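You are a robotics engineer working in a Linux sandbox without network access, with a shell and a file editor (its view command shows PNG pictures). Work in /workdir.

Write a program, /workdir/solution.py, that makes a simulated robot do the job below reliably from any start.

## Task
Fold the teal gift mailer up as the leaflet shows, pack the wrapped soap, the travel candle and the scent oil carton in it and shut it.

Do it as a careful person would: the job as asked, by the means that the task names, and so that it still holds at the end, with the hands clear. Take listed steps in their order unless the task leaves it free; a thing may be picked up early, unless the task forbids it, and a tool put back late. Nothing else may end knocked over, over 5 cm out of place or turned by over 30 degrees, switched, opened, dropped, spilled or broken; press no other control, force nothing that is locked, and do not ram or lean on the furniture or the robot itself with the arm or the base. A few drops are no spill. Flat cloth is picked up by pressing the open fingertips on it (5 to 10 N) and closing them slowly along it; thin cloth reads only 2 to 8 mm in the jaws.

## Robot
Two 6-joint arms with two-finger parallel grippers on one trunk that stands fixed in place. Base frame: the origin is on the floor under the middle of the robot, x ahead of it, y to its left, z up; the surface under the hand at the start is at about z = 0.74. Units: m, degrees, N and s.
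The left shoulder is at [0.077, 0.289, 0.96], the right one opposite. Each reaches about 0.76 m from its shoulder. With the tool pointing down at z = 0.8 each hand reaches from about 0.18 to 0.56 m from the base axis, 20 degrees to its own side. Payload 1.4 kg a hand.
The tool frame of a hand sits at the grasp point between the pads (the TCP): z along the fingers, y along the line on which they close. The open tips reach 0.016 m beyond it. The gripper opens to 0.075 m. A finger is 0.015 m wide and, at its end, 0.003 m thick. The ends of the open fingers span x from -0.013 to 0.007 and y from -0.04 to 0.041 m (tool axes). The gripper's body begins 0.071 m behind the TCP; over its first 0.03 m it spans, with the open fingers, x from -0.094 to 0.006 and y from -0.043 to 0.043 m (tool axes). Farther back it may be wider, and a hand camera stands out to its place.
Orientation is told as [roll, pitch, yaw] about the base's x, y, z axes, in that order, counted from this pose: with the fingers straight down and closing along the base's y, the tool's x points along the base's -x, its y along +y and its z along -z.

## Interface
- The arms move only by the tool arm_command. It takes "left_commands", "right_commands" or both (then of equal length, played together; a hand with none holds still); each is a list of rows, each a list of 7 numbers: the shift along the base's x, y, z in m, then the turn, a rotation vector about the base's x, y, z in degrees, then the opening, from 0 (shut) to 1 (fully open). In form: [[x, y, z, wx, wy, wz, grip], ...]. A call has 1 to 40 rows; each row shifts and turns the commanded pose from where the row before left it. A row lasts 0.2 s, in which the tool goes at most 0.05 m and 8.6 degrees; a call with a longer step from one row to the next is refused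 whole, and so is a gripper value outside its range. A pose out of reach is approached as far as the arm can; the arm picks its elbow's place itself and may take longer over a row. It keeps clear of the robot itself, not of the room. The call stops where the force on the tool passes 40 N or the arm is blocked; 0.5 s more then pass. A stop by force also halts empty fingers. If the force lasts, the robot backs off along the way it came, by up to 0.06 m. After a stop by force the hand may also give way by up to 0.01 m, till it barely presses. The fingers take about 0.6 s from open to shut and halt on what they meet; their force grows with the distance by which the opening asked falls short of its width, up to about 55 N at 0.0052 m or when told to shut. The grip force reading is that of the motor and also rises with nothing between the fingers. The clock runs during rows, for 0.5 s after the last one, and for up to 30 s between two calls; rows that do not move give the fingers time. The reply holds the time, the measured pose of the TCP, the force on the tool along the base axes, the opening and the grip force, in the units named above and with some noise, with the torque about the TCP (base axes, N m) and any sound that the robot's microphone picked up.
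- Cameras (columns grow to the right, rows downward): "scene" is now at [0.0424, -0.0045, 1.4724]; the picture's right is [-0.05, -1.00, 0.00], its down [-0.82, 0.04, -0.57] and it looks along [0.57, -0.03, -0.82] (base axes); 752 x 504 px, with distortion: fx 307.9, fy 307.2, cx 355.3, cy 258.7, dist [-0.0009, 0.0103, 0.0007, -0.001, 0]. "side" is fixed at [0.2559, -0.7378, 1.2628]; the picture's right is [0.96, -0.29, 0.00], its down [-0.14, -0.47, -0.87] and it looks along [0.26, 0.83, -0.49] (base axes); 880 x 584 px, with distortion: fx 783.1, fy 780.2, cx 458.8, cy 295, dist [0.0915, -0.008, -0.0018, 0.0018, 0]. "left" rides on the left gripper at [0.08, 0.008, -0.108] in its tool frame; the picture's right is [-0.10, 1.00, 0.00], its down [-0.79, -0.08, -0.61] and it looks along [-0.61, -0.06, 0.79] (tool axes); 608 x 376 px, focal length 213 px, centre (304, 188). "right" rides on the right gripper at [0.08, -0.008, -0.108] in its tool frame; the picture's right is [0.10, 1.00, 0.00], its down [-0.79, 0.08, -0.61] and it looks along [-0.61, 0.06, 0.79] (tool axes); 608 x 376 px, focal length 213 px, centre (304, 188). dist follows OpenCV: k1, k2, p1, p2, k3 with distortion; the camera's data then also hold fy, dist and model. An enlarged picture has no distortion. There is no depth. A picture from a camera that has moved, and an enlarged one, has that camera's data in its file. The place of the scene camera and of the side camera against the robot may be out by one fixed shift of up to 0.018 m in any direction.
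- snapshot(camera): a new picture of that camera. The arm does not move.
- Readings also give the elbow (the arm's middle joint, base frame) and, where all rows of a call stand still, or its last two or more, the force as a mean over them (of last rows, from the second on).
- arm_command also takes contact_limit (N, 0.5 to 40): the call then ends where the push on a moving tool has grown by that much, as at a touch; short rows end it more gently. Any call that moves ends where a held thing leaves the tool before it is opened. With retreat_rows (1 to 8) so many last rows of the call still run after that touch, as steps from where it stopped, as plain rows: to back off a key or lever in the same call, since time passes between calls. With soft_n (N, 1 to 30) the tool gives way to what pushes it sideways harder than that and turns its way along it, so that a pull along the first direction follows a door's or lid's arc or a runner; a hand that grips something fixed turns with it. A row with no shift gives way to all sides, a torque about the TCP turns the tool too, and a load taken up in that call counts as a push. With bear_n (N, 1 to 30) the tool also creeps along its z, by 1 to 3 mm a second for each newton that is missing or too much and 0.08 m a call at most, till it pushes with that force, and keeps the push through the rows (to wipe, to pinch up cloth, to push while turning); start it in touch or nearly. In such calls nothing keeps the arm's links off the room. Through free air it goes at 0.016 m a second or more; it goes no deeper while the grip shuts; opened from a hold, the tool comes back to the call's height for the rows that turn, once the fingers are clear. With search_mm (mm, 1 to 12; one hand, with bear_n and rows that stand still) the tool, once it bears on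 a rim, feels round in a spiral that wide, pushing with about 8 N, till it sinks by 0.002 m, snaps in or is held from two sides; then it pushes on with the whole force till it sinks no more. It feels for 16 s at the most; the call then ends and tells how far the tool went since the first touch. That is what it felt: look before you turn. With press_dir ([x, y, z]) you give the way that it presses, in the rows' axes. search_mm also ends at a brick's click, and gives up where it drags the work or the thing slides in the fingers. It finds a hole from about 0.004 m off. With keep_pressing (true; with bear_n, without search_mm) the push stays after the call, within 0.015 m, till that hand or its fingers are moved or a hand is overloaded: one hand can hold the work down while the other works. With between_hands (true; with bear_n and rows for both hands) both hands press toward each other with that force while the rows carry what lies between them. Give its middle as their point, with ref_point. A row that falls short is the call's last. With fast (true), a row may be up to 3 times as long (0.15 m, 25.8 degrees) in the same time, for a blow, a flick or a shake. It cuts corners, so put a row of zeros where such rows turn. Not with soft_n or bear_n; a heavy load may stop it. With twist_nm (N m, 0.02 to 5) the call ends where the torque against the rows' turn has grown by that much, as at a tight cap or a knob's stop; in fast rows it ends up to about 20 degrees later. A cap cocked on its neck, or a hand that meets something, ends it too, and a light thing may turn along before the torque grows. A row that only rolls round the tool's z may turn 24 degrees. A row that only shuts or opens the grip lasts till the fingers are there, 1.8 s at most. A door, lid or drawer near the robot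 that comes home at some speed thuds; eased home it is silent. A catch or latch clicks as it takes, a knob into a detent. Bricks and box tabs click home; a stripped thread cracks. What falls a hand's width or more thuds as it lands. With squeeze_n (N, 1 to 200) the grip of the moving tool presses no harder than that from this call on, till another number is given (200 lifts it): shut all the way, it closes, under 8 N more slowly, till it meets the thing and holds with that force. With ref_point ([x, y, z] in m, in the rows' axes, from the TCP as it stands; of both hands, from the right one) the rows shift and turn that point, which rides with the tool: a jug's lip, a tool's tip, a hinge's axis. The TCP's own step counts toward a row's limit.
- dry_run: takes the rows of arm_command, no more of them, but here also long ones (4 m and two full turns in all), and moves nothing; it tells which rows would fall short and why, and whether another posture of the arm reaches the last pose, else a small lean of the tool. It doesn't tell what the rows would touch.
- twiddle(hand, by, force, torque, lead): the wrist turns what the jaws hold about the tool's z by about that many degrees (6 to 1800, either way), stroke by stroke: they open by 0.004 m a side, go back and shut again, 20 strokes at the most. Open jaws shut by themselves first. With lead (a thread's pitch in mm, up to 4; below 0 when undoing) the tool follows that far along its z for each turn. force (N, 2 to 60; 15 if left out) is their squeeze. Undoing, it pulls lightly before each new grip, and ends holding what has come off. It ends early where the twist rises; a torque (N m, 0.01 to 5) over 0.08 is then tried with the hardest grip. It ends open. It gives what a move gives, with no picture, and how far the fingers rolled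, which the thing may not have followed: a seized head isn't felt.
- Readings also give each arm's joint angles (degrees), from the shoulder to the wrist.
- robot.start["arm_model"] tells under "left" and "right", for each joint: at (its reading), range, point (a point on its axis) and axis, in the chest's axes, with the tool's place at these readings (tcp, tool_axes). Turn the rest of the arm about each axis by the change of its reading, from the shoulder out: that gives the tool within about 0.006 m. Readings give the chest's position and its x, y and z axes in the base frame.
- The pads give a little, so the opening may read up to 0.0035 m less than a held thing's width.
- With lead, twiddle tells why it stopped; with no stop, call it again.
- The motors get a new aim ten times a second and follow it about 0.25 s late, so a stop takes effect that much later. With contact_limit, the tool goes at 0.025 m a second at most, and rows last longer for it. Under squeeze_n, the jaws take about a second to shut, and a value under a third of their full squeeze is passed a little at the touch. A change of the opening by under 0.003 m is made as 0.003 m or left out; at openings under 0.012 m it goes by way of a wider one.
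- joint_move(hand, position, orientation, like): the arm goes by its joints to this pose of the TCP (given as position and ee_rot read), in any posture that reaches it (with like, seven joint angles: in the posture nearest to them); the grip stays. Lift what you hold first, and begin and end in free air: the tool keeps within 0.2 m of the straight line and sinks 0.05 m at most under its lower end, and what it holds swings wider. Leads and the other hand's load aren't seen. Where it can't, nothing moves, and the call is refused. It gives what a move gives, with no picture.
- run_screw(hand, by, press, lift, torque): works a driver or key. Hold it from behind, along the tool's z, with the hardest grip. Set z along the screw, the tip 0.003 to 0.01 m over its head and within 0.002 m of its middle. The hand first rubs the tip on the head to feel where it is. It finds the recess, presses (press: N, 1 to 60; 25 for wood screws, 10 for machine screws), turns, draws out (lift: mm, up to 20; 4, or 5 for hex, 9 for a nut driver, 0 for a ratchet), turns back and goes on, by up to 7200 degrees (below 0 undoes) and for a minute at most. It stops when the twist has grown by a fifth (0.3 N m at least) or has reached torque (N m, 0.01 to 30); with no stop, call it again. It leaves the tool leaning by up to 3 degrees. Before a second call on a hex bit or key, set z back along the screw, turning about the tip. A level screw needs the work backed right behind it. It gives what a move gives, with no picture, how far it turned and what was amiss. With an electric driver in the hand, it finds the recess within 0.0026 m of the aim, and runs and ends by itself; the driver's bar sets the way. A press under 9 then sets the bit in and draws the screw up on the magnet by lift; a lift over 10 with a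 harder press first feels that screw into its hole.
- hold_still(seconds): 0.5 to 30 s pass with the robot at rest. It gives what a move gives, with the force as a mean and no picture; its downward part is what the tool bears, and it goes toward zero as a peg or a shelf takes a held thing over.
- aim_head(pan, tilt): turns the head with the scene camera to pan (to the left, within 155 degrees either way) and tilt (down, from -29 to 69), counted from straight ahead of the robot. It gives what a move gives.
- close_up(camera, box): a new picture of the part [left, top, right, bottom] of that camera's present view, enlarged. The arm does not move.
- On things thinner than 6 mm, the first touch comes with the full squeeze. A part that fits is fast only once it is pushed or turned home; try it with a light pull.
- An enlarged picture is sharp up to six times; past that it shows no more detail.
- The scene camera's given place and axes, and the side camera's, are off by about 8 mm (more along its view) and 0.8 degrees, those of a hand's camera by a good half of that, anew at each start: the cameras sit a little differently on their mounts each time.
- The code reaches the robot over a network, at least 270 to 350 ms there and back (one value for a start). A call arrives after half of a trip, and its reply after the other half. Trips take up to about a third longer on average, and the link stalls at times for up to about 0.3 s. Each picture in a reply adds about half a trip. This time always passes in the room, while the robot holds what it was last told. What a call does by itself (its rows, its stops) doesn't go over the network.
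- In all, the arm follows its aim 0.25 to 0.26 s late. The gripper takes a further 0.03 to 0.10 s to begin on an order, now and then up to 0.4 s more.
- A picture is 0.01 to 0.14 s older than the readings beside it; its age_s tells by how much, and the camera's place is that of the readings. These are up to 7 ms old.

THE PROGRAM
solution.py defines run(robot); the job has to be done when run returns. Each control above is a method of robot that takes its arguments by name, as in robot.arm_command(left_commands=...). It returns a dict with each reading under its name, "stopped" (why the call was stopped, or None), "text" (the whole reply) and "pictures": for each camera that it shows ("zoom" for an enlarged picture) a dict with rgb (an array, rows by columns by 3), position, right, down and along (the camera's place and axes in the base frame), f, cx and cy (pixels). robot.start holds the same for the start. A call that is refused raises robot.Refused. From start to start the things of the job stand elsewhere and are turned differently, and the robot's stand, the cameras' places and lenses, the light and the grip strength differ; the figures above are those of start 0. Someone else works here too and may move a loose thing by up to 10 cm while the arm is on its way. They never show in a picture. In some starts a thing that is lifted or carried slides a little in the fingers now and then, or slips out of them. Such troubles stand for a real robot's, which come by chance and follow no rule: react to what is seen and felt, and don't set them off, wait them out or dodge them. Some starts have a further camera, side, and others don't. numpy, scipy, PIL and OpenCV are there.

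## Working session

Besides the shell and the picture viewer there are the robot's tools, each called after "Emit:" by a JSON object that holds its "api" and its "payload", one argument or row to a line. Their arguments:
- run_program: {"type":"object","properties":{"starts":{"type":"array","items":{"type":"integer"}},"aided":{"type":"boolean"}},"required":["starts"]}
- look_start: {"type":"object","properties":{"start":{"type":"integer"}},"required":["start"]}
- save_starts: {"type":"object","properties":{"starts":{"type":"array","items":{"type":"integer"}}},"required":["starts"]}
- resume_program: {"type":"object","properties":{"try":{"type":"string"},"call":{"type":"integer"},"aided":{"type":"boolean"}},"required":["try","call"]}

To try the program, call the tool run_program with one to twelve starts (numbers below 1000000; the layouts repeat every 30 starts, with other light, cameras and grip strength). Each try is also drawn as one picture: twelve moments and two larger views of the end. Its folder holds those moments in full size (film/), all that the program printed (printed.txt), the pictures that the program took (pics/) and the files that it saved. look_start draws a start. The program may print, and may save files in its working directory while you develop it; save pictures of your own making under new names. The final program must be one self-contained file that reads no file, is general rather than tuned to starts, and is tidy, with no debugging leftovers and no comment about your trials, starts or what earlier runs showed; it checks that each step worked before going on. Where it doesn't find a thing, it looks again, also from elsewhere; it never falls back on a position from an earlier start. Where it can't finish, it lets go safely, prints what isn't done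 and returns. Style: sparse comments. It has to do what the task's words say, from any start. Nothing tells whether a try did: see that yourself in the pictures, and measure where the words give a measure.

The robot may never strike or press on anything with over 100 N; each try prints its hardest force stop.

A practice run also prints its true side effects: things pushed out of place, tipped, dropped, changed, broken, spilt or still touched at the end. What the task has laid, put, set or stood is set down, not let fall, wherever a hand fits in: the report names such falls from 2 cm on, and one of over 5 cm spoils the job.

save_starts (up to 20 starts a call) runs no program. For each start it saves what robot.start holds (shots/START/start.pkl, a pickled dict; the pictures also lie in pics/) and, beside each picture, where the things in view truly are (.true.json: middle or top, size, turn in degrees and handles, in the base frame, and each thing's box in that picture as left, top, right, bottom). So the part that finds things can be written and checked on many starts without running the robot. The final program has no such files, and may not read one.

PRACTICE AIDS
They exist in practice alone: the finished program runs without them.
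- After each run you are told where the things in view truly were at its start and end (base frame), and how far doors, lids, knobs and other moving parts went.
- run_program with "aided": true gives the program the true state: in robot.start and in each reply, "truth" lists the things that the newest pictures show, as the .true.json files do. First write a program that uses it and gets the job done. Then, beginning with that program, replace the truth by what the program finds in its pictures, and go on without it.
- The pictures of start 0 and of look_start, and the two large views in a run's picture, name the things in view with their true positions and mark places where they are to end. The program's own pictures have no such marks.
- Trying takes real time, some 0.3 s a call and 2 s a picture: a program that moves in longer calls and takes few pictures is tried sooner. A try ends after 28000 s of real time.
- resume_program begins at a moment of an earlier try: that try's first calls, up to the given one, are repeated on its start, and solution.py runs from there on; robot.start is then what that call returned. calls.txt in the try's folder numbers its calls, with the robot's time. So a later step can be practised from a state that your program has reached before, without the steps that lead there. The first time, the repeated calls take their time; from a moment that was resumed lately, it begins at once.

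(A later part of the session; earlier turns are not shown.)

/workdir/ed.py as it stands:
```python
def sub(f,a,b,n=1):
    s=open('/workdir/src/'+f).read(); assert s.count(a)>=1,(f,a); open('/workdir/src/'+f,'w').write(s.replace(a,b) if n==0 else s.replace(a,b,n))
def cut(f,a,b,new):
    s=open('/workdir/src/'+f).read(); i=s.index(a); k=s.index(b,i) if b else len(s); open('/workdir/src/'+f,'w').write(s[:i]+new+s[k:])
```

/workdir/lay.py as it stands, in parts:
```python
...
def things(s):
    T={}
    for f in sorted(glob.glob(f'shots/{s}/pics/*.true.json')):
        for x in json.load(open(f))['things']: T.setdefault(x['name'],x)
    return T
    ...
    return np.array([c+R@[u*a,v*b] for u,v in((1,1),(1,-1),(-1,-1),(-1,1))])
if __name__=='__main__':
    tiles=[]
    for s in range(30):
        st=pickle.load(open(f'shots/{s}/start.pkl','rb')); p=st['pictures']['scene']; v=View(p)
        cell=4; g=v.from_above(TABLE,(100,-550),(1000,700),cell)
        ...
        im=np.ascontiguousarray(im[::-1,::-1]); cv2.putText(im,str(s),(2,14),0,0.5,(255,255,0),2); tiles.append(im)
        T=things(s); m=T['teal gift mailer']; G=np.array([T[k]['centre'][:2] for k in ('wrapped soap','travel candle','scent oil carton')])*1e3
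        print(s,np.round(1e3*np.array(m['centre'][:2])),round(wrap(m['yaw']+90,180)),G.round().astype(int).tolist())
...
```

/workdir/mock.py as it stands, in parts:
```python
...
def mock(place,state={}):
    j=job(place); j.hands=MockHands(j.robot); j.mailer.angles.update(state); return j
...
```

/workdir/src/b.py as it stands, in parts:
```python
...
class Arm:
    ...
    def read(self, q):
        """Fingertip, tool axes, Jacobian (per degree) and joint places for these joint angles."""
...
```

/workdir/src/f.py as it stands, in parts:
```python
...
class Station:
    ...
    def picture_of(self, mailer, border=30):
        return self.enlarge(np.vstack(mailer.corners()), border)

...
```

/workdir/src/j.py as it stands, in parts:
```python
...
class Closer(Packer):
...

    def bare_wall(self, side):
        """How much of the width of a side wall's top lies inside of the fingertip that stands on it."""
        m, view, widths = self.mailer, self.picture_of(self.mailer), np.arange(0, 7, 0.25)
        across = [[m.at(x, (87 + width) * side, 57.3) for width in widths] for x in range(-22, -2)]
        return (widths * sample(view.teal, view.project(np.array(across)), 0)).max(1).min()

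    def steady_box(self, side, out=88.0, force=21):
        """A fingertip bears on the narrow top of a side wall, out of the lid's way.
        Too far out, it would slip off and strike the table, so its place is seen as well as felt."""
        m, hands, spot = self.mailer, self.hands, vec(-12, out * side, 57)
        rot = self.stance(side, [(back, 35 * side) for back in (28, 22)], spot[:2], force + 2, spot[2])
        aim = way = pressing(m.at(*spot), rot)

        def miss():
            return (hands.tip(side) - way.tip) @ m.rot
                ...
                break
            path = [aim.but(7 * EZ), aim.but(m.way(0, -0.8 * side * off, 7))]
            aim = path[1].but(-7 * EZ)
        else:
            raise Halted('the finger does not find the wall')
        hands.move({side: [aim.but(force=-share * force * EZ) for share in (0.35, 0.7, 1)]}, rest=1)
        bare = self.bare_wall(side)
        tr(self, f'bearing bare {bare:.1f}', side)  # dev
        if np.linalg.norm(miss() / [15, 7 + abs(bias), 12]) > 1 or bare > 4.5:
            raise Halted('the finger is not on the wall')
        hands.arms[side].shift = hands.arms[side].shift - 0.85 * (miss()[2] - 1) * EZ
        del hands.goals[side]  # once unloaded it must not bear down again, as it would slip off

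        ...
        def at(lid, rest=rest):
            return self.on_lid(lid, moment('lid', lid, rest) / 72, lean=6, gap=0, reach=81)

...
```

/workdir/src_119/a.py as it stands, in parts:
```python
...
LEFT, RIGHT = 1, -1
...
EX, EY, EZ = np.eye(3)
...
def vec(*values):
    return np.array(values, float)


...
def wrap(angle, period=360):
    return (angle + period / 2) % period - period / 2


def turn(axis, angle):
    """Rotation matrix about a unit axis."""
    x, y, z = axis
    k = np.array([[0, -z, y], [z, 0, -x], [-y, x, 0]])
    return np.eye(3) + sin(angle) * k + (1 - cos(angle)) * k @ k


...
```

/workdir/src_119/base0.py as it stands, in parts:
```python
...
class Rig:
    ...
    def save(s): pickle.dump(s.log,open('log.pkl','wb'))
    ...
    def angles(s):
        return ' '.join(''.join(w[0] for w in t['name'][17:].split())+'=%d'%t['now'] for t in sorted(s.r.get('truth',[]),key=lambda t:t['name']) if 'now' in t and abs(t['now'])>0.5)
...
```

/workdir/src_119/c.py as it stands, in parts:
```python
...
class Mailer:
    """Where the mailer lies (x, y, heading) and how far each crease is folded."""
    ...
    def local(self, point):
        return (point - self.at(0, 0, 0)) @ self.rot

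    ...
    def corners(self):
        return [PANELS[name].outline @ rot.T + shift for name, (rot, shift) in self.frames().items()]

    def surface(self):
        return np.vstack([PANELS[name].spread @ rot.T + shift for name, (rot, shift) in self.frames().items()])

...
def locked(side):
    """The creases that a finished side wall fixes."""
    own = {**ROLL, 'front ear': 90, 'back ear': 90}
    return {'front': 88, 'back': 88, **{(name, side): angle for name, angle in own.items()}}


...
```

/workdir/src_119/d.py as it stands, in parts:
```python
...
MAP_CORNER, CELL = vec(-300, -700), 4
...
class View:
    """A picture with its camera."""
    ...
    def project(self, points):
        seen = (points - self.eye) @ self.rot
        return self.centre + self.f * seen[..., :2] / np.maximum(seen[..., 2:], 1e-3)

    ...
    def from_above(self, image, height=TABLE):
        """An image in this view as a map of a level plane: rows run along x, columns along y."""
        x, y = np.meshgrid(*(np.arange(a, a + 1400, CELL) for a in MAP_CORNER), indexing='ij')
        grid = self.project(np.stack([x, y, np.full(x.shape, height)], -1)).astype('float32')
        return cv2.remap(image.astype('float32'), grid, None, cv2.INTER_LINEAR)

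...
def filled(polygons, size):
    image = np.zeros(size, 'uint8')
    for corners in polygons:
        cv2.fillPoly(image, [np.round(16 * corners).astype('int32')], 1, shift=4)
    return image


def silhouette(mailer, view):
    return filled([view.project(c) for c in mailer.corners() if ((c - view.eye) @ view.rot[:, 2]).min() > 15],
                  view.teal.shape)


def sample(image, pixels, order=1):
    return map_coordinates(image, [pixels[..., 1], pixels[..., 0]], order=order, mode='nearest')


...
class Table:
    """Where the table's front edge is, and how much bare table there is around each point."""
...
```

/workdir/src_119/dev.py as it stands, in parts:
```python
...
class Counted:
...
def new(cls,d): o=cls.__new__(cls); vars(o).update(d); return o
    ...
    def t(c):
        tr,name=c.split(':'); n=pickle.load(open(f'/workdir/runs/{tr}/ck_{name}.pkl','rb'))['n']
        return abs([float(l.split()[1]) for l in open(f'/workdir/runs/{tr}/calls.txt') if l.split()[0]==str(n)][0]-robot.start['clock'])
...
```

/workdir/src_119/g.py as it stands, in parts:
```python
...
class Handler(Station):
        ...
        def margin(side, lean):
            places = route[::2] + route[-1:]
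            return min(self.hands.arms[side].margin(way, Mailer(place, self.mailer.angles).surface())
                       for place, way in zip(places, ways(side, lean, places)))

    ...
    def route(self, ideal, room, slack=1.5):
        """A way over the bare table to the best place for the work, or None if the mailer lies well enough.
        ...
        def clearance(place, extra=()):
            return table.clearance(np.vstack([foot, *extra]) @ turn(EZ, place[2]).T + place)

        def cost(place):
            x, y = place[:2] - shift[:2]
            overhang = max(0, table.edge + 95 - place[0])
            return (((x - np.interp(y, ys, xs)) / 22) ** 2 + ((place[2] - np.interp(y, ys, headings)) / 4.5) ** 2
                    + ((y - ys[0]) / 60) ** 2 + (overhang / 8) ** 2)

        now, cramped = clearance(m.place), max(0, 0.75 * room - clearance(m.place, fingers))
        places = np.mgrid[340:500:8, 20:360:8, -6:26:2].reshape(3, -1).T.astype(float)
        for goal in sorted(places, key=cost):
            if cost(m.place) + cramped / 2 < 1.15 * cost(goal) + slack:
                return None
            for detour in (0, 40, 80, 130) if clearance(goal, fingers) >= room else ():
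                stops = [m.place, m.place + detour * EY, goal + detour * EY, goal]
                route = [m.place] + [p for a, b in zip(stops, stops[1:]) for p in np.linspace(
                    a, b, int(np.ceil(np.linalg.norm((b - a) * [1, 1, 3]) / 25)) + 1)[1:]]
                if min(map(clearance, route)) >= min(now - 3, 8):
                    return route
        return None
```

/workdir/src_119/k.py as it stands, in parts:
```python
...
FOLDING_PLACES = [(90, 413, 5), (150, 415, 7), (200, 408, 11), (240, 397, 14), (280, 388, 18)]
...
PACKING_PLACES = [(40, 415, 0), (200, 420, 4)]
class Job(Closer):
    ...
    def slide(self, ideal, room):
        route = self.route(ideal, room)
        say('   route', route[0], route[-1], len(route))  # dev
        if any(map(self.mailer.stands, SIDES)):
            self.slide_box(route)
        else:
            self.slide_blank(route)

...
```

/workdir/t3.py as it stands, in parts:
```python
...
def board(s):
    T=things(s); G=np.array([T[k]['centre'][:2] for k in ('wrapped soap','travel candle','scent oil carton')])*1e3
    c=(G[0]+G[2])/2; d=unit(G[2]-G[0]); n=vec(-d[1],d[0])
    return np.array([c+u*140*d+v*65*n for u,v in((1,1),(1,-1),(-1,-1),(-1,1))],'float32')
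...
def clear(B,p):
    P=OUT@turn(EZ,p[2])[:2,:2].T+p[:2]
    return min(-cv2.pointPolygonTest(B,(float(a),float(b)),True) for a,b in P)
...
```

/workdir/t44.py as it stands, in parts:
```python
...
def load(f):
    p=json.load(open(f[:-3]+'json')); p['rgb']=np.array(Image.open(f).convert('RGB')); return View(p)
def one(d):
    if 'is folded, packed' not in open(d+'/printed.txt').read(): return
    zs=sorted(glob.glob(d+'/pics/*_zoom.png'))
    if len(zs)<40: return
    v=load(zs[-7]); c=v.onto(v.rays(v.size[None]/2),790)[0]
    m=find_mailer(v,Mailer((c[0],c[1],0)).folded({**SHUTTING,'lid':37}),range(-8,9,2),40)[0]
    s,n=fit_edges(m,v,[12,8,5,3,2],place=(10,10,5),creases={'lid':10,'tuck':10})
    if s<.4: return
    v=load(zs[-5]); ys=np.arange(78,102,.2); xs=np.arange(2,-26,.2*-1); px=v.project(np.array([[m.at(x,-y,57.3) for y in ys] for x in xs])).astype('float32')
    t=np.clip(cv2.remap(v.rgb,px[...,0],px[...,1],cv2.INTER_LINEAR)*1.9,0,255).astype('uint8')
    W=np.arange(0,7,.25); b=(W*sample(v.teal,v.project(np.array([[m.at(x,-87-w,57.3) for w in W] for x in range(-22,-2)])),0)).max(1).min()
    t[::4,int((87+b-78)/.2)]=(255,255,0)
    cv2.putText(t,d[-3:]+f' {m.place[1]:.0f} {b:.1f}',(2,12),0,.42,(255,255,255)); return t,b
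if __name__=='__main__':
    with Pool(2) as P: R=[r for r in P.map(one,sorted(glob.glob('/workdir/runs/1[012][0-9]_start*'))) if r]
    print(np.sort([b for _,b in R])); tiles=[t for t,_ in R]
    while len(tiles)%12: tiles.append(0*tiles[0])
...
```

View /workdir/v_tips.png

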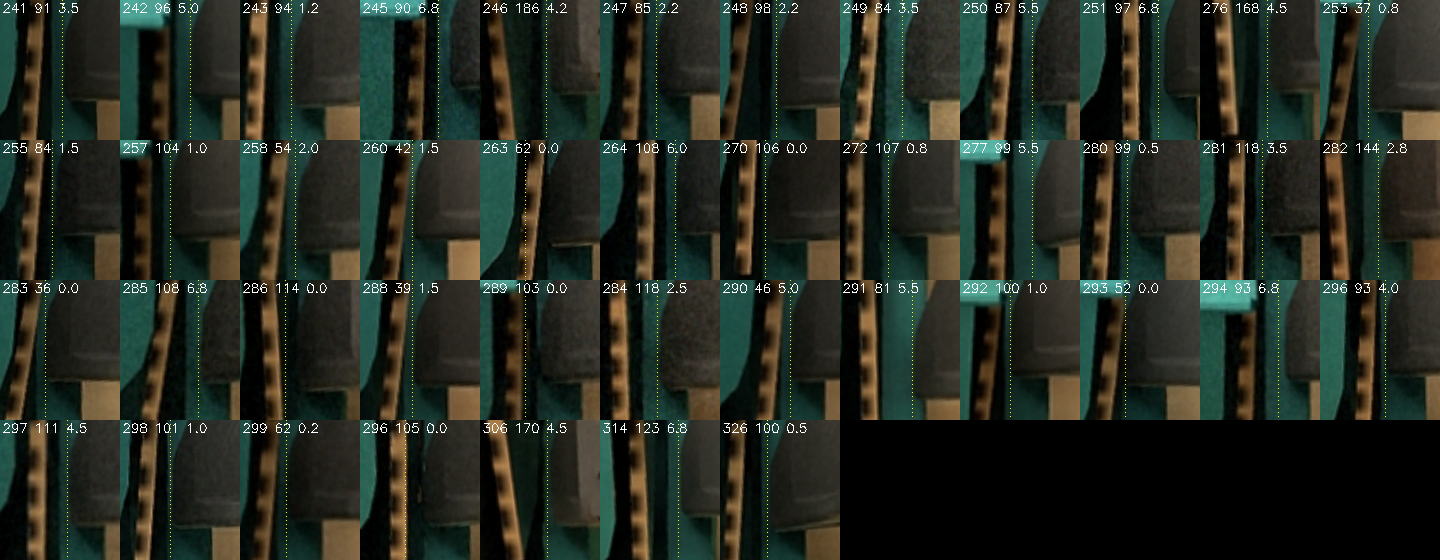

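```bash
cd /workdir && python3 - <<'E'
from ed import *
cut('j.py','    def bare_wall','    def steady_box','''    def bare_wall(self, side):
        """How much of the width of a side wall's top lies inside of the fingertip that stands on it."""
        m, view = self.mailer, self.picture_of(self.mailer)

        def card_ends(mask, xs, start, width):
            steps = np.arange(0, width, 0.25)
            across = np.array([[m.at(x, (start + step) * side, 57.3) for step in steps] for x in xs])
            return (steps * sample(mask, view.project(across), 0)).max(1)

        seen, expected = (card_ends(mask, range(-44, -30), 87, 22) for mask in (view.teal, silhouette(m, view)))
        return card_ends(view.teal, range(-22, -2), 87 + np.clip(np.median(seen - expected), -4, 5), 7).min()

''')
s=open('t44.py').read()
import re
s=re.sub(r"    W=np.arange.*\n","    j=new(Job,dict(mailer=m,picture_of=lambda m:v)); b=j.bare_wall(RIGHT)\n",s)
s=s.replace("    t[::4,int((87+b-78)/.2)]=(255,255,0)\n","").replace("return t,b","return t,b,d[-3:]").replace("print(np.sort([b for _,b in R])); tiles=[t for t,_ in R]","R.sort(key=lambda r:r[1]); print([(n,float(b)) for _,b,n in R]); tiles=[r[0] for r in R]")
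open('t44.py','w').write(s)
E
python3 t44.py; cat > t46.py <<'E'
from t44 import *
for d in sorted(glob.glob('/workdir/runs/126_start*')):
  for name,side in (('fold_tuck1',LEFT),('crease_lid1',RIGHT),('crease_lid2',RIGHT),('tuck_in1',RIGHT),('tuck_in2',RIGHT)):
    if not os.path.exists(f'{d}/ck_{name}.pkl'): continue
    c=pickle.load(open(f'{d}/ck_{name}.pkl','rb')); m=new(Mailer,c['mailer']); zs=sorted(glob.glob(d+'/pics/*_zoom.png'))
    cl=[int(l.split()[0]) for l in open(d+'/calls.txt') if 'close_up' in l]
    v=load(zs[[i for i,n in enumerate(cl) if n>c['n']][1]]); v.rot,v.eye=c['job']['head_turn']@v.rot,v.eye+c['job']['head_shift']
    S=np.arange(0,22,.25); px=v.project(np.array([[m.at(x,(87+s)*side,57.3) for s in S] for x in range(-44,-30)])); e=np.median((S*sample(v.teal,px,0)).max(1)-(S*sample(silhouette(m,v),px,0)).max(1))
    print(d[-3:],name,new(Job,dict(mailer=m,picture_of=lambda m:v)).bare_wall(side),'err',e,end=' | ')
  print()
E
python3 t46.py
```

```text
[('246', 0.0), ('248', 0.0), ('276', 0.0), ('255', 0.0), ('263', 0.0), ('270', 0.0), ('272', 0.0), ('281', 0.0), ('286', 0.0), ('289', 0.0), ('292', 0.0), ('293', 0.0), ('296', 0.0), ('298', 0.0), ('296', 0.0), ('306', 0.0), ('326', 0.0), ('257', 0.25), ('283', 0.25), ('280', 0.5), ('297', 0.5), ('243', 0.75), ('247', 0.75), ('253', 0.75), ('258', 0.75), ('260', 0.75), ('288', 0.75), ('290', 0.75), ('299', 0.75), ('241', 1.0), ('264', 1.0), ('250', 1.25), ('242', 1.5), ('285', 1.75), ('284', 1.75), ('314', 1.75), ('282', 2.0), ('249', 2.25), ('277', 2.5), ('294', 2.5), ('251', 2.75), ('245', 3.75), ('291', 5.25)]
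296 fold_tuck1 0.0 err -0.5 | 296 crease_lid1 0.0 err 0.0 | 296 tuck_in1 0.0 err 0.5 | 
306 fold_tuck1 0.0 err -0.5 | 306 crease_lid1 6.75 err 0.0 | 306 crease_lid2 1.5 err 0.25 | 306 tuck_in1 4.75 err 0.5 | 306 tuck_in2 0.0 err 0.5 | 
314 fold_tuck1 0.25 err -0.875 | 314 crease_lid1 0.0 err 0.5 | 314 tuck_in1 0.5 err 0.5 | 

326 fold_tuck1 0.0 err -0.75 | 326 crease_lid1 0.0 err 0.0 | 326 tuck_in1 0.5 err 0.0 | 
```

View /workdir/v_tips.png

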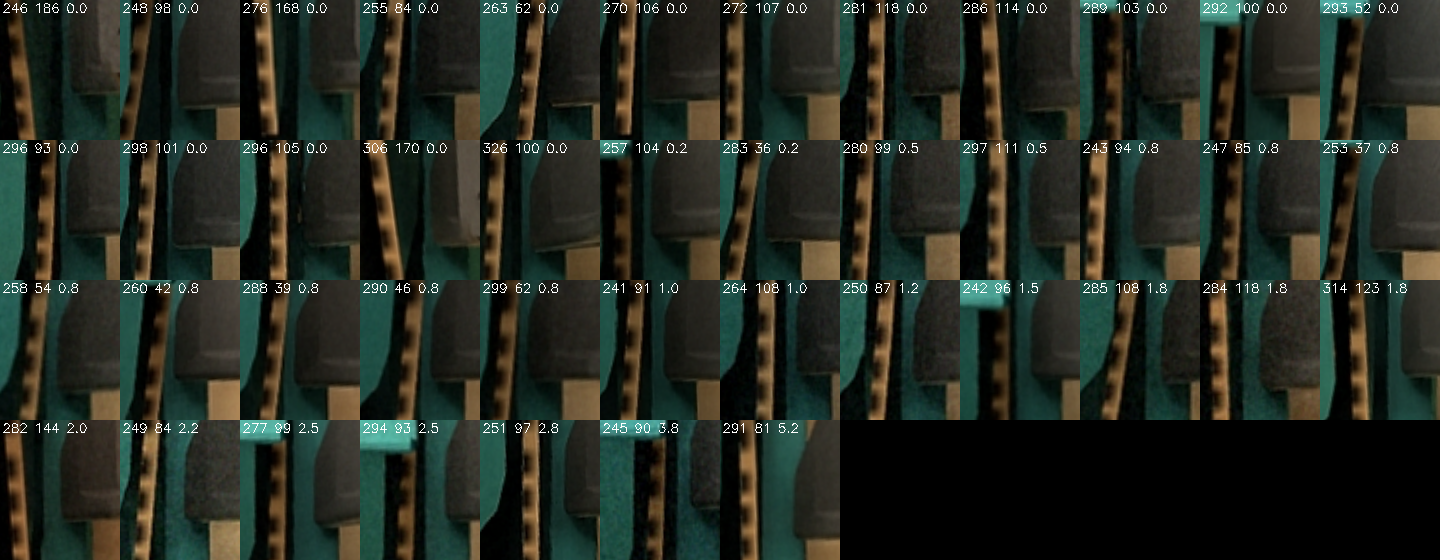

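```bash
cd /workdir && python3 - <<'E'
from ed import *
sub('j.py','bare > 4.5','bare > 4')
E
cat > t47.py <<'E'
from t44 import *
d='/workdir/runs/126_start316'; c=pickle.load(open(d+'/ck_slide1.pkl','rb')); T=new(Table,c['table']); print(T.edge)
v=load(d+'/pics/005_scene.png'); v.rot,v.eye=c['job']['head_turn']@v.rot,v.eye+c['job']['head_shift']
im=v.from_above(v.rgb).astype('uint8'); a=im.copy(); a[T.room==0]=(255,0,0)
m=Mailer((452,92,6))
ims=[]
for x in (im,a):
    x=cv2.resize(x,None,fx=4,fy=4,interpolation=cv2.INTER_NEAREST)
    for p in m.corners(): cv2.polylines(x,[((p[:,1::-1]-MAP_CORNER[::-1])/CELL*4+2).astype('int32')],True,(255,255,0))
    r0,c0=((vec(180,-380)-MAP_CORNER)/CELL*4).astype(int); ims.append(x[r0:r0+480,c0:c0+640][::-1,::-1])
Image.fromarray(np.hstack(ims)).save('v_map.png')
E
python3 t47.py
```

```text
204.0
```

View /workdir/v_map.png

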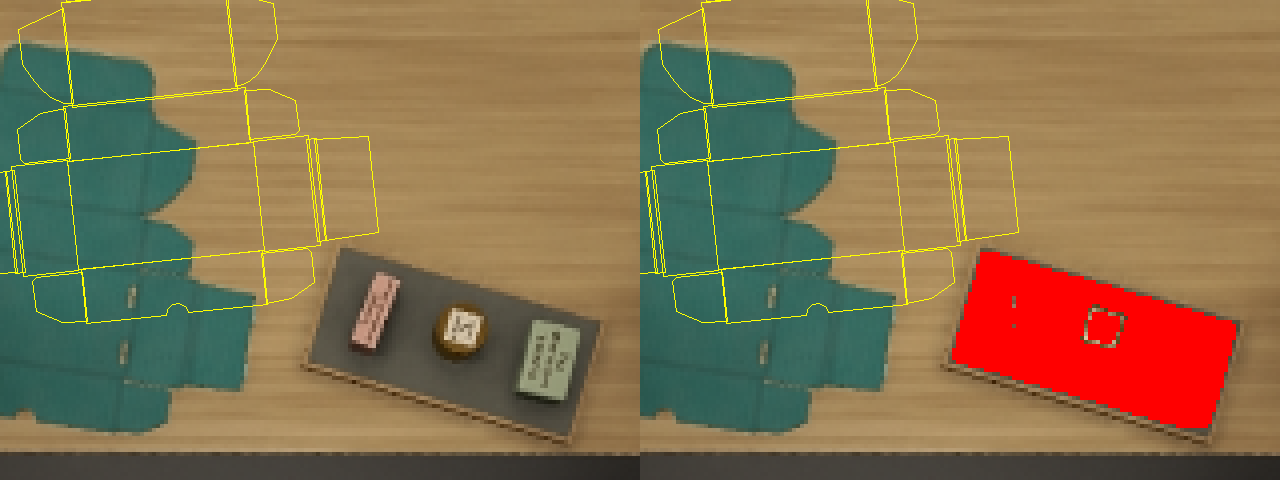

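```bash
cd /workdir && cat > t48.py <<'E'
from mock import *
from lay import things
from t3 import board
from multiprocessing import Pool
def one(s):
    st=pickle.load(open(f'shots/{s}/start.pkl','rb')); v=View(st['pictures']['scene']); t=things(s)['teal gift mailer']
    j=mock((1e3*t['centre'][0],1e3*t['centre'][1],wrap(t['yaw']+90,180))); j.table=Table(v,j.mailer)
    bare=1-filled([(board(s)[:,::-1]-MAP_CORNER[::-1])/CELL],(350,350)); j.table.room=CELL*cv2.distanceTransform(bare,cv2.DIST_L2,5); out=str(s)
    for places,room in ((FOLDING_PLACES,16),(PACKING_PLACES,45)):
        r=j.route(places,room); m=j.mailer; foot=m.local(m.surface()); foot=foot[foot[:,2]<65]
        if r:
            out+=' '+str([min(40,int(j.table.clearance(foot@turn(EZ,p[2]).T+p))) for p in r]).replace(' ','')+f' max{np.max(r,0)[:2].astype(int)}'
            j.hands.log.clear(); j.slide(places,room); out+=f' m{min(j.hands.arms[k].margin(w) for _,k,w,_ in j.hands.log):.0f}'
        m.angles.update({**locked(1),**locked(-1)})
    return out
if __name__=='__main__':
    with Pool(2) as P: print('\n'.join(P.map(one,range(30))))
E
python3 t48.py > r_old.txt; python3 - <<'E'
from ed import *
sub('g.py','''        now, cramped = clearance''','''        def way_to(goal, ahead, aside):
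            stops = [m.place, m.place + aside * EY, goal + vec(ahead, aside, 0), goal + ahead * EX, goal]
            return [m.place] + [p for a, b in zip(stops, stops[1:]) for p in np.linspace(
                a, b, int(np.ceil(np.linalg.norm((b - a) * [1, 1, 3]) / 25)) + 1)[1:]]

        now, cramped = clearance''')
cut('g.py','            for detour in (0, 40, 80, 130)',None,'''            if clearance(goal, fingers) >= room:
                routes = [way_to(goal, ahead, aside) for ahead in (0, 24) for aside in (0, 40, 80, 130)]
                routes = [route for route in routes if min(map(clearance, route)) >= min(now - 3, 8)]
                if routes:
                    return min(routes, key=lambda route: sum(3 + max(0, 26 - clearance(p)) for p in route))
        return None
''')
E
python3 t48.py > r_new.txt; diff r_old.txt r_new.txt | grep '^[<>]'
```

```text
< 1 [13,20,27,34,39] max[485  92] m21 [40,40,40,40] max[412  92] m23
< 2 [12,12,13,16,18] max[455 201] m21 [40,40,40,40,40] max[404 180] m21
> 1 [13,22,30,39,39] max[485  92] m21 [40,40,40,40] max[412  92] m23
> 2 [12,27,40,40,40,40,40,29,18] max[455 241] m17 [40,40,40,40,40] max[404 180] m21
< 5 [17,15,14,16,20] max[412 204] m18 [40,40,40,40,40] max[420 204] m23
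> 5 [17,36,40,40,40,40,40,40,20] max[412 244] m17 [40,40,40,40,40] max[420 204] m23
< 10 [31,27,24,21,17,16,16] max[420 116] m9 [40,40,40,40,40] max[420 116] m23
> 10 [31,31,30,31,31,32,34,35,16] max[444 116] m9 [40,40,40,40,40] max[420 116] m23
< 12 [4,3,4,10,16] max[502 259] m21 [40,40,40,40,40] max[428 236] m17
> 12 [4,22,40,39,38,40,40,31,16] max[502 299] m16 [40,40,40,40,40] max[428 236] m17
< 16 [40,40,40,40,40,40,40,40,32,32,20,17] max[436 265] m15 [40,40,40] max[436 124] m29
> 16 [40,40,40,40,40,40,40,40,40,40,40,37,17] max[460 265] m15 [40,40,40] max[436 124] m29
< 18 [11,16,22,29] max[465 116] m21 [40,40,40,40] max[420 116] m27
> 18 [11,19,27,29] max[465 116] m21 [40,40,40,40] max[420 116] m27
< 22 [40,35,16,21,27,28] max[412  92] m10 [40,40,40,40] max[412  92] m23
> 22 [40,40,40,40,40,40,40,40,40,28] max[412 132] m10 [40,40,40,40] max[412  92] m23
< 25 [22,19,17,17,18] max[447 223] m21 [40,40,40,40,40] max[404 212] m21
> 25 [22,40,40,40,40,40,40,36,18] max[447 263] m9 [40,40,40,40,40] max[404 212] m21
```

```bash
cd /workdir && ls && cat mk.sh fin.sh && wc -l src/*.py
```

```text
__pycache__
an1.py
arm1.py
arm2.py
arm3.py
cam.py
camfit.pkl
cs.py
ed.py
fin.sh
final_100.py
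final_105.py
final_106.py
final_117.py
final_119.py
final_v1.py
geo1.py
geo2.py
geo3.py
grid.pkl
gs.py
keep_final.py
last.sh
lay.py
lint.py
mk.sh
mock.py
mock_new.pkl
mock_old.pkl
mont.py
o42.txt
off.py
p.sh
pics
plan_new.txt
plan_old.txt
pz.py
r.sh
r_new.txt
r_old.txt
rec.py
rp259.py
rr.sh
runs
s.py
shots
solution.py
src
src_105
src_106
src_117
src_119
src_ctx10
src_ctx11
src_ctx12
src_ctx13
src_ctx14
src_ctx15
src_ctx16
src_ctx17
src_ctx5
src_ctx9
st.py
start0
t1.py
t10.py
t11.py
t12.py
t13.py
t14.py
t15.py
t16.py
t16b.py
t17.py
t18.py
t19.py
t2.py
t20.py
t21.py
t22.py
t23.py
t24.py
t25.py
t26.py
t27.py
t3.py
t30.py
t31.py
t4.py
t40.py
t41.py
t42.py
t43.py
t44.py
t45.py
t46.py
t47.py
t48.py
t5.py
t6.py
t7.py
t8.py
t9.py
t_cal.py
tb.py
tc.py
tc2.py
tg.py
th.py
tips1.py
tl.py
top.py
tr2.py
tst.py
tv.py
tv2.py
tv3.py
tw.py
v_121.png
v_123.png
v_126.png
v_map.png
v_tips.png
vl.py
xt.py
cd /workdir; cat $(ls src/?.py) src/dev.py - > solution.py; python3 -m py_compile solution.py && echo built
cd /workdir; cat src/?.py | grep -v '# dev$' | sed 's/except Halted as why:$/except Halted:/' | python3 -c "
import sys,re
s=sys.stdin.read(); s=re.sub(r'\n+(# -{20,})',r'\n\n\n\1',s); print(s.rstrip())" > solution.py; python3 -m py_compile solution.py && echo final built; python3 -m pyflakes solution.py 2>/dev/null
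    70 src/a.py
   246 src/b.py
    77 src/base0.py
   134 src/c.py
   278 src/d.py
   153 src/dev.py
    70 src/e.py
   212 src/f.py
   223 src/g.py
   325 src/h.py
   237 src/i.py
   220 src/j.py
   119 src/k.py
    46 src/kin0.py
  2410 total
```

```bash
cd /workdir && cat src/j.py
```

```text
# ---------------------------------------------------------------- shutting

# How the hand stands (swing toward the robot, rise over the table) at each angle of a wing.
WING_STROKE = [(0, 32, 32), (35, 55, 34), (62, 70, 33), (90, 62, 32), (120, 55, 30), (160, 55, 28)]
# Tucking in: the angles of the lid and the flap, the hand's lean, the far finger's room, the push along X and down.
TUCKING = [[(42, 76, 25, 13, 0.8, 1.0), (46, 88, 28, 9, 1.8, 1.5), (48, 100, 30, 5, 2.7, 1.9),
            (51, 109, 31, 1, 3.2, 2.2)],
           [(57, 111, 33, 0, 3.3, 2.3), (63, 111, 35, 0, 3.0, 2.3)],
           [(67, 109, 35, 0, 2.7, 2.3), (70, 107, 33, 0, 2.4, 2.3)]]


class Closer(Packer):
    catching = ()  # the wings that may have kept the lid from going down
    lid_down = False  # a fingertip has felt the lid lie on the box
    reach = 36  # how far from its crease the tuck flap is pushed

    def bare_wall(self, side):
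        """How much of the width of a side wall's top lies inside of the fingertip that stands on it."""
        m, view = self.mailer, self.picture_of(self.mailer)

        def card_ends(mask, xs, start, width):
            steps = np.arange(0, width, 0.25)
            across = np.array([[m.at(x, (start + step) * side, 57.3) for step in steps] for x in xs])
            return (steps * sample(mask, view.project(across), 0)).max(1)

        seen, expected = (card_ends(mask, range(-44, -30), 87, 22) for mask in (view.teal, silhouette(m, view)))
        return card_ends(view.teal, range(-22, -2), 87 + np.clip(np.median(seen - expected), -4, 5), 7).min()

    def steady_box(self, side, out=88.0, force=21):
        """A fingertip bears on the narrow top of a side wall, out of the lid's way.
        Too far out, it would slip off and strike the table, so its place is seen as well as felt."""
        m, hands, spot = self.mailer, self.hands, vec(-12, out * side, 57)
        rot = self.stance(side, [(back, 35 * side) for back in (28, 22)], spot[:2], force + 2, spot[2])
        aim = way = pressing(m.at(*spot), rot)

        def miss():
            return (hands.tip(side) - way.tip) @ m.rot

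        self.travel(side, way.but(10 * EZ))
        path, bias = [aim.but(6 * EZ)], 0.0
        for _ in range(9):
            hands.move({side: path + [aim.but(-3 * EZ)]}, step=8, rest=1)
            felt, bare = out + side * miss()[1], self.bare_wall(side)
            bias = 88.8 + bare - felt if bare > 0.5 else min(bias, 89.3 - felt)
            off = felt + bias - out
            tr(self, f'landed {felt:.1f} bare {bare:.1f} off {off:.1f}', side)  # dev
            if abs(off) < 2:
                break
            path = [aim.but(7 * EZ), aim.but(m.way(0, -0.8 * side * off, 7))]
            aim = path[1].but(-7 * EZ)
        else:
            raise Halted('the finger does not find the wall')
        hands.move({side: [aim.but(force=-share * force * EZ) for share in (0.35, 0.7, 1)]}, rest=1)
        bare = self.bare_wall(side)
        tr(self, f'bearing bare {bare:.1f}', side)  # dev
        if np.linalg.norm(miss() / [15, 7 + abs(bias), 12]) > 1 or bare > 4:
            raise Halted('the finger is not on the wall')
        hands.arms[side].shift = hands.arms[side].shift - 0.85 * (miss()[2] - 1) * EZ
        del hands.goals[side]  # once unloaded it must not bear down again, as it would slip off

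    def at_wing(self, side, angle, rest, clear=0.0):
        """A finger behind a wing: at first its side takes the wing's edge, later its tip pushes on."""
        name, (angles, *leans) = ('wing', side), np.array(WING_STROKE).T
        toward, rise = (np.interp(angle, angles, lean) for lean in leans)
        m, overlap = self.mailer, np.interp(angle, (0, 70, 120, 160), (13, 11, 10, 12))
        shape = m.folded({name: angle, 'lid': m.angles['lid'] + np.interp(angle, (0, 70, 100, 160), (0, 2, 0, -8))})
        push = moment(name, angle, rest) / np.interp(angle, (50, 75, 130), (48, 35, 45))
        slope = np.tan(np.radians(max(0, toward - angle)))
        way = behind(shape, name, (160, (128.3 - overlap) * side), m.rot @ slant(side, toward, rise),
                     push, 0.8 * slope * push, clear + overlap * slope)
        return way.but(force=way.force - 0.3 * push * sin(angle) * EZ)

    def fold_wing(self, side, peak=178):
        m, rest = self.mailer, self.mailer.angles['wing', side]
        self.grip_wall(-side, 14)
        start = self.at_wing(side, rest - 8, rest, clear=10)
        self.travel(side, start.but(m.way(0, 55 * side, 25)), height=130)
        self.hands.move({side: start}, step=20)
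        if self.follow(side, [self.at_wing(side, a, rest) for a in np.arange(peak, rest + 5, -20)[::-1]], 2.5) > 16:
            raise Halted('the wing does not go round')
        tr(self, 'peak', side, -side, fresh=True)  # dev
        ways = [self.at_wing(side, angle, 100, clear) for angle, clear in ((150, 0), (125, 0), (100, 3), (80, 10))]
        self.hands.move({side: ways + [ways[-1].but(m.way(-20, 70 * side, 30))]}, step=10)
        self.withdraw(-side)
        m.angles['wing', side], self.catching = 97, [s for s in self.catching if s != side]

    def best_hand(self, asides, ways):
        """The hand, and its lean to its own side, that get through ways(lean) most easily."""
        def ease(option):
            side, aside = option
            return min(*map(self.hands.arms[side].margin, ways(aside)), 20 - abs(aside) / 6)

        return max(((side, side * aside) for side in SIDES for aside in asides), key=ease)

    def on_tuck(self, lid, angle, aside, gap=0.0, push=0.0, lid_rest=0.0):
        """Jaws astride the tuck flap, come from its free edge."""
        m, side = self.mailer, np.sign(aside)
        axes, shift = m.folded({'lid': lid, 'tuck': angle}).frames()['tuck']
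        rot = axes @ turn(EY, 90) @ posture(0, aside, -90 * side)
        return Way(axes @ vec(226.3, 25 * side, CARD / 2) + shift, rot, gap,
                   (push + moment('lid', -lid, -lid_rest)) / 104 * m.way(cos(lid), 0, sin(lid)), m.way(0, -push, 0))

    def fold_tuck(self, peak=126, back=-42):
        """Crease the tuck flap, bending the lid back as far as the wrist needs it."""
        m, hands, lid, rest = self.mailer, self.hands, self.mailer.angles['lid'], self.mailer.angles['tuck']
        side, aside = self.best_hand(
            (30, 42, 54), lambda a: [self.on_tuck(lid, rest, a), self.on_tuck(back, peak, a, push=160)])
        after, lid_after = max(rest, rest_after(peak)), -rest_after(-back)
        self.steady_box(-side)
        around = self.on_tuck(lid, rest, aside, gap=60, lid_rest=lid)
        self.travel(side, around.but(m.way(0, 85 * side, 5)), height=150)
        hands.move({side: around}, step=15)
        hands.move({side: around.but(gap=0)}, squeeze_n=30, rest=5)
        tr(self, f'astride {hands.gap(side):.1f}', side, -side, fresh=True)  # dev
        if not 1 < hands.gap(side) < 6:
            raise Halted('the tuck flap is not in the jaws')
        hands.move({side: [self.on_tuck(b, a, aside, push=moment('tuck', a, rest))
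                           for b, a in np.linspace((lid, rest), (back, peak), 7)[1:]]}, step=10, rest=2)
        tr(self, f'tuck {hands.gap(side):.1f}', side, fresh=True)  # dev
        ways = [self.on_tuck(b, a, aside, 0, moment('tuck', a, after), lid_after)
                for b, a in np.linspace((back, peak), (lid_after, after), 4)]
        hands.move({side: ways}, step=12)
        tr(self, 'eased', side, fresh=True)  # dev
        around = ways[-1].but(gap=40)
        hands.move({side: [around] * 3 + [around.but(m.way(0, 100 * side, 5))]}, step=15, squeeze_n=200)
        self.withdraw(-side)
        m.angles.update(lid=lid_after, tuck=after)

    def fork(self, lean):
        """The left hand's axes with its jaws along X, come from the left."""
        return self.mailer.rot @ turn(EY, -lean) @ posture(0, 42, -90)

    def on_lid(self, lid, force=0.0, lean=-10, gap=42, reach=71):
        """The far fingertip on the lid."""
        rot = self.fork(lean)
        way = behind(self.mailer.folded({'back': 90, 'lid': lid}), 'lid', (108.7 + reach, -22), rot, force)
        return way.but(-gap / 2 * rot[:, 1], gap=gap, moment=np.cross(gap / 2 * rot[:, 1], way.force))

    def crease_lid(self, peak=60):
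        """Bend the lid down a good way. It comes back half of it, and then is springy enough to bear the tucking."""
        m, rest = self.mailer, self.mailer.angles['lid']
        self.steady_box(RIGHT)

        def at(lid, rest=rest):
            return self.on_lid(lid, moment('lid', lid, rest) / 72, lean=6, gap=0, reach=81)

        self.travel(LEFT, at(rest - 16).but(m.way(0, 150, 0)), height=130)
        self.hands.move({LEFT: at(rest - 16)}, step=20)
        if self.follow(LEFT, [at(lid) for lid in np.arange(peak, rest + 4, -14)[::-1]], 3, 0.07) > 16:
            self.catching = SIDES
            raise Halted('the lid does not go down')
        easing = [at(lid, 30) for lid in (48, 36, 24, 12)]
        self.hands.move({LEFT: easing + [at(12).but(70 * EZ, force=0 * EZ)]}, step=15)
        self.withdraw(RIGHT)
        m.angles['lid'] = 33

    def over_corner(self, lid, tuck, lean, room, along=0.0, down=0.0):
        """The near fingertip on the tuck flap and the far one over the lid."""
        m, rot, reach = self.mailer, self.fork(lean), self.reach
        axes, shift = m.folded({'back': 90, 'lid': lid, 'tuck': tuck}).frames()['tuck']
        gap = min(64, (reach * sin(tuck) + 2) / cos(lid - lean) + room)
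        return pressing(axes @ vec(212.3 + reach, -22, 0) + shift, rot).but(
            gap / 2 * rot[:, 1], gap=gap, force=m.way(along, 0, -down))

    def press_home(self):
        m, hands = self.mailer, self.hands
        hands.move({LEFT: [self.on_lid(91, force) for force in (7, 12, 17)]}, step=8, rest=1)
        tr(self, f'pressed {hands.tip(LEFT)[2] - self.on_lid(91).tip[2]:.1f}', LEFT, RIGHT, fresh=True)  # dev
        self.lid_down = hands.tip(LEFT)[2] < self.on_lid(85).tip[2]
        self.lift_off(LEFT, height=70)
        m.angles.update(lid=90, tuck=88)

    def flap_outside(self):
        """Whether the tuck flap hides the cut edge of the front wall from the head's camera."""
        m, view = self.mailer, self.picture_of(self.mailer)
        across = [[m.at(x, y, 55.5) for x in np.arange(-60, -48, 0.4)] for y in range(-68, -44, 2)]
        hidden = sample(view.teal, view.project(np.array(across)), 0).all(1).mean()
        say('   hidden', hidden)  # dev
        return hidden > 0.5

    def tuck_in(self):
        """Bring the lid down with the tuck flap bent in, so that it passes inside the front wall."""
        m, hands = self.mailer, self.hands
        lid, rest = m.angles['lid'] + m.angles['back'] - 90, m.angles['tuck']
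        self.steady_box(RIGHT, 89.5)
        self.travel(LEFT, self.over_corner(lid, rest, 22, 28).but(14 * EZ), height=180)
        hands.move({LEFT: self.over_corner(lid + 3, rest + 2, 22, 22)}, step=10)
        for stage in TUCKING:
            ways = [self.over_corner(max(step[0], lid + 3), *step[1:]) for step in stage if step[1] > rest + 4]
            lag = self.follow(LEFT, ways, 3, 0.06, near=4)
            tr(self, f'stage {lag:.1f}', LEFT, fresh=True)  # dev
            if lag > 10 or self.flap_outside():
                way = Way(*hands.pose(LEFT), 66)
                slipped_off = m.local(way.tip)[0] > m.local(ways[-1].tip)[0] + 6
                self.reach = np.clip(self.reach + (-4 if slipped_off else 3), 28, 42)
                hands.move({LEFT: [way.but(m.way(-8, 0, 5))] * 2 + [way.but(m.way(-14, 0, 45))]}, step=8)
                raise Halted('the tuck flap does not go in')
        hands.move({LEFT: self.on_lid(71, 3.5, 14)}, step=8, rest=1)
        tr(self, 'over', LEFT, RIGHT, fresh=True)  # dev
        self.withdraw(RIGHT)  # its fingertip would bend the wing in
        hands.move({LEFT: self.on_lid(75, 4.5)}, step=8, rest=1)
        tr(self, 'over', LEFT, fresh=True)  # dev
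        self.press_home()

    def press_lid(self):
        self.travel(LEFT, self.on_lid(80).but(35 * EZ), height=150)
        self.press_home()

    def look_at_lid(self):
        """From above, a shut lid has the outline of a half open one, so the right hand looks at it from aside."""
        m = self.mailer
        poses = [m.rot @ slant(RIGHT, toward, rise) for rise in (26, 34) for toward in (35, 20, 50)]
        self.travel(RIGHT, self.easiest(RIGHT, [Way(m.at(0, 0, 60) - rot @ vec(-20, 0, 210), rot, FULL_GAP)
                                                for rot in poses], lambda way: [way]), height=150)
        view = self.hand_view(RIGHT)
        self.park(RIGHT)
        dev_keep(self, view, m, m, ['lid', 'tuck'])  # dev
        m.angles['lid'], m.angles['tuck'] = read_lid(m, view)
        say('  lid', m.angles['lid'], m.angles['tuck'])  # dev
```

```bash
cd /workdir && sh mk.sh </dev/null && cat s.py | head -40 && cat src/k.py
```

```text
built
import sys,glob,re
for d in sorted(glob.glob(f'runs/{sys.argv[1]}*')):
    L=open(d+'/printed.txt').read().splitlines(); out=[]
    for l in L:
        if l.startswith('=='): w=l.split(); out.append(f'{w[1]}@{w[3]}')
        elif 'HALTED' in l: out.append('['+l.strip()[7:70]+']')
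        elif l.startswith(('Not done','The mailer','END','GIVEUP','Trace')) or 'Error' in l: out.append('\n   '+l[:170])
        elif l.startswith('   posture'): out.append('<p'+l.split()[-1]+'>')
    print(d[5:],' '.join(out),'t=',(re.findall(r't=(\d+)',' '.join(L)) or [0])[-1])
# ---------------------------------------------------------------- the job

# Places that suit the arms: y, then x and heading.
FOLDING_PLACES = [(90, 413, 5), (150, 415, 7), (200, 408, 11), (240, 397, 14), (280, 388, 18)]
LAST_WALL_PLACES = [(90, 424, 2), (200, 424, 5)]
PACKING_PLACES = [(40, 415, 0), (200, 420, 4)]


class Job(Closer):
    def folding_steps(self):
        m, angles = self.mailer, self.mailer.angles
        for side in (RIGHT, LEFT):
            if m.stands(side) and self.tabs[side] < 2:
                yield 2, None, self.seat_side, side
        todo = [side for side in (RIGHT, LEFT) if not m.stands(side)]
        if not todo:
            # The first wall only goes right home once the second holds the box square.
            yield 1, None, self.seat_side, RIGHT
            return
        places = FOLDING_PLACES if RIGHT in todo else LAST_WALL_PLACES
        slack = 8 if len(todo) == 2 and angles['back'] > 25 else 1.5
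        if (len(todo) == 1 or angles['outer', RIGHT] < 20) and self.route(places, self.room, slack):
            yield 4, None, self.slide, places, self.room
        for side in todo[::-1]:
            if m.rolled(side) < (6 if side in self.pried else 22):
                yield 6, 'a side wall does not come up', self.pry_side, side
        if angles['front'] < (17 if angles['back'] < 25 else 13):
            yield 5, 'the front wall does not come up', self.pry_front
        if angles['back'] < 25:
            yield 4, 'the back wall does not come up', self.raise_back
        for name, fold in (('front', self.fold_front), ('back', self.fold_back)):
            # An ear that is folded in meets the base, and keeps its wall from being creased further.
            if angles[name] < 68 and max(angles[name + ' ear', side] for side in SIDES) < 35:
                yield 4, f'the {name} wall does not stay up', fold
        for side in todo:
            least = min(angles['front ear', side], angles['back ear', side])
            if least < 82 and angles['outer', side] < 20:
                most, fault = (2, None) if least > 70 else (5, 'an ear does not stay in')
                yield most, fault, self.fold_ears, side
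            if min(angles['front'], angles['back']) < 81 and angles['outer', RIGHT] < 20:
                yield 2, None, self.square_walls
            yield 5, 'a side wall does not lock', self.roll_side, side

    def packing_steps(self):
        if self.route(PACKING_PLACES, 45):
            yield 2, None, self.slide, PACKING_PLACES, 45
        self.find_goods()
        shoulder = self.hands.arms[RIGHT].points[0]
        for good in sorted(self.goods, key=lambda g: (not g.round, np.linalg.norm(g.foot - shoulder))):
            if not self.packed(good):
                yield 7, f'the {good.name} is not in the box', self.pack, good

    def closing_steps(self):
        angles = self.mailer.angles
        if angles['lid'] > 15:
            self.look_at_lid()
        if angles['lid'] < 12 and self.route(PACKING_PLACES, 45, slack=5):
            yield 3, None, self.slide, PACKING_PLACES, 45
        if angles['tuck'] < 55 and angles['lid'] + angles['tuck'] < 95:
            yield 3, None, self.fold_tuck
        if angles['lid'] < 23:
            for side in (RIGHT, LEFT):
                if angles['wing', side] < 86 or side in self.catching:
                    yield 5, 'a wing does not stay in' if angles['wing', side] < 75 else None, self.fold_wing, side
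            yield 4, None, self.crease_lid
        if angles['lid'] < 61:
            yield 5, 'the lid does not shut', self.tuck_in
        if angles['lid'] < 80 or not self.lid_down:
            yield 3, 'the lid does not stay shut', self.press_lid

    def slide(self, ideal, room):
        route = self.route(ideal, room)
        say('   route', route[0], route[-1], len(route))  # dev
        if any(map(self.mailer.stands, SIDES)):
            self.slide_box(route)
        else:
            self.slide_blank(route)

    def work(self, steps):
        """Do the first step that is wanted and has tries left, look, and go on till none is wanted.
        A step is its number of tries, what is wrong if they fail (None if it can be left), and what to call."""
        tries = Counter()
        for _ in range(80):
            before, self.untouched = self.mailer.folded({}), True
            try:
                for most, fault, action, *args in steps():
                    key = action.__name__, repr(args)
                    if tries[key] < most:
                        break
                    if fault:
                        raise GiveUp(fault)
                else:
                    return
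                tries[key] += 1
                dev_step(self, key, tries[key])  # dev
                action(*args)
                self.park(*SIDES)
            except Halted as why:
                say('   HALTED', why)  # dev
                self.get_clear()
            self.look(before)
        raise GiveUp('the work does not get on')


def run(robot):
    robot = Counted(robot)  # dev
    job = Job(robot)
    left = [('folded', job.folding_steps), ('packed', job.packing_steps), ('shut', job.closing_steps)]
    try:
        job.calibrate()
        job.look(job.mailer)
        while left:
            job.work(left[0][1])
            left.pop(0)
        print('The mailer is folded, packed and shut.')
    except Exception as why:
        job.get_clear()
        print(f"Not done: the mailer is not {', not '.join(name for name, _ in left)} ({why}).")
    dev_end(job)  # dev
```

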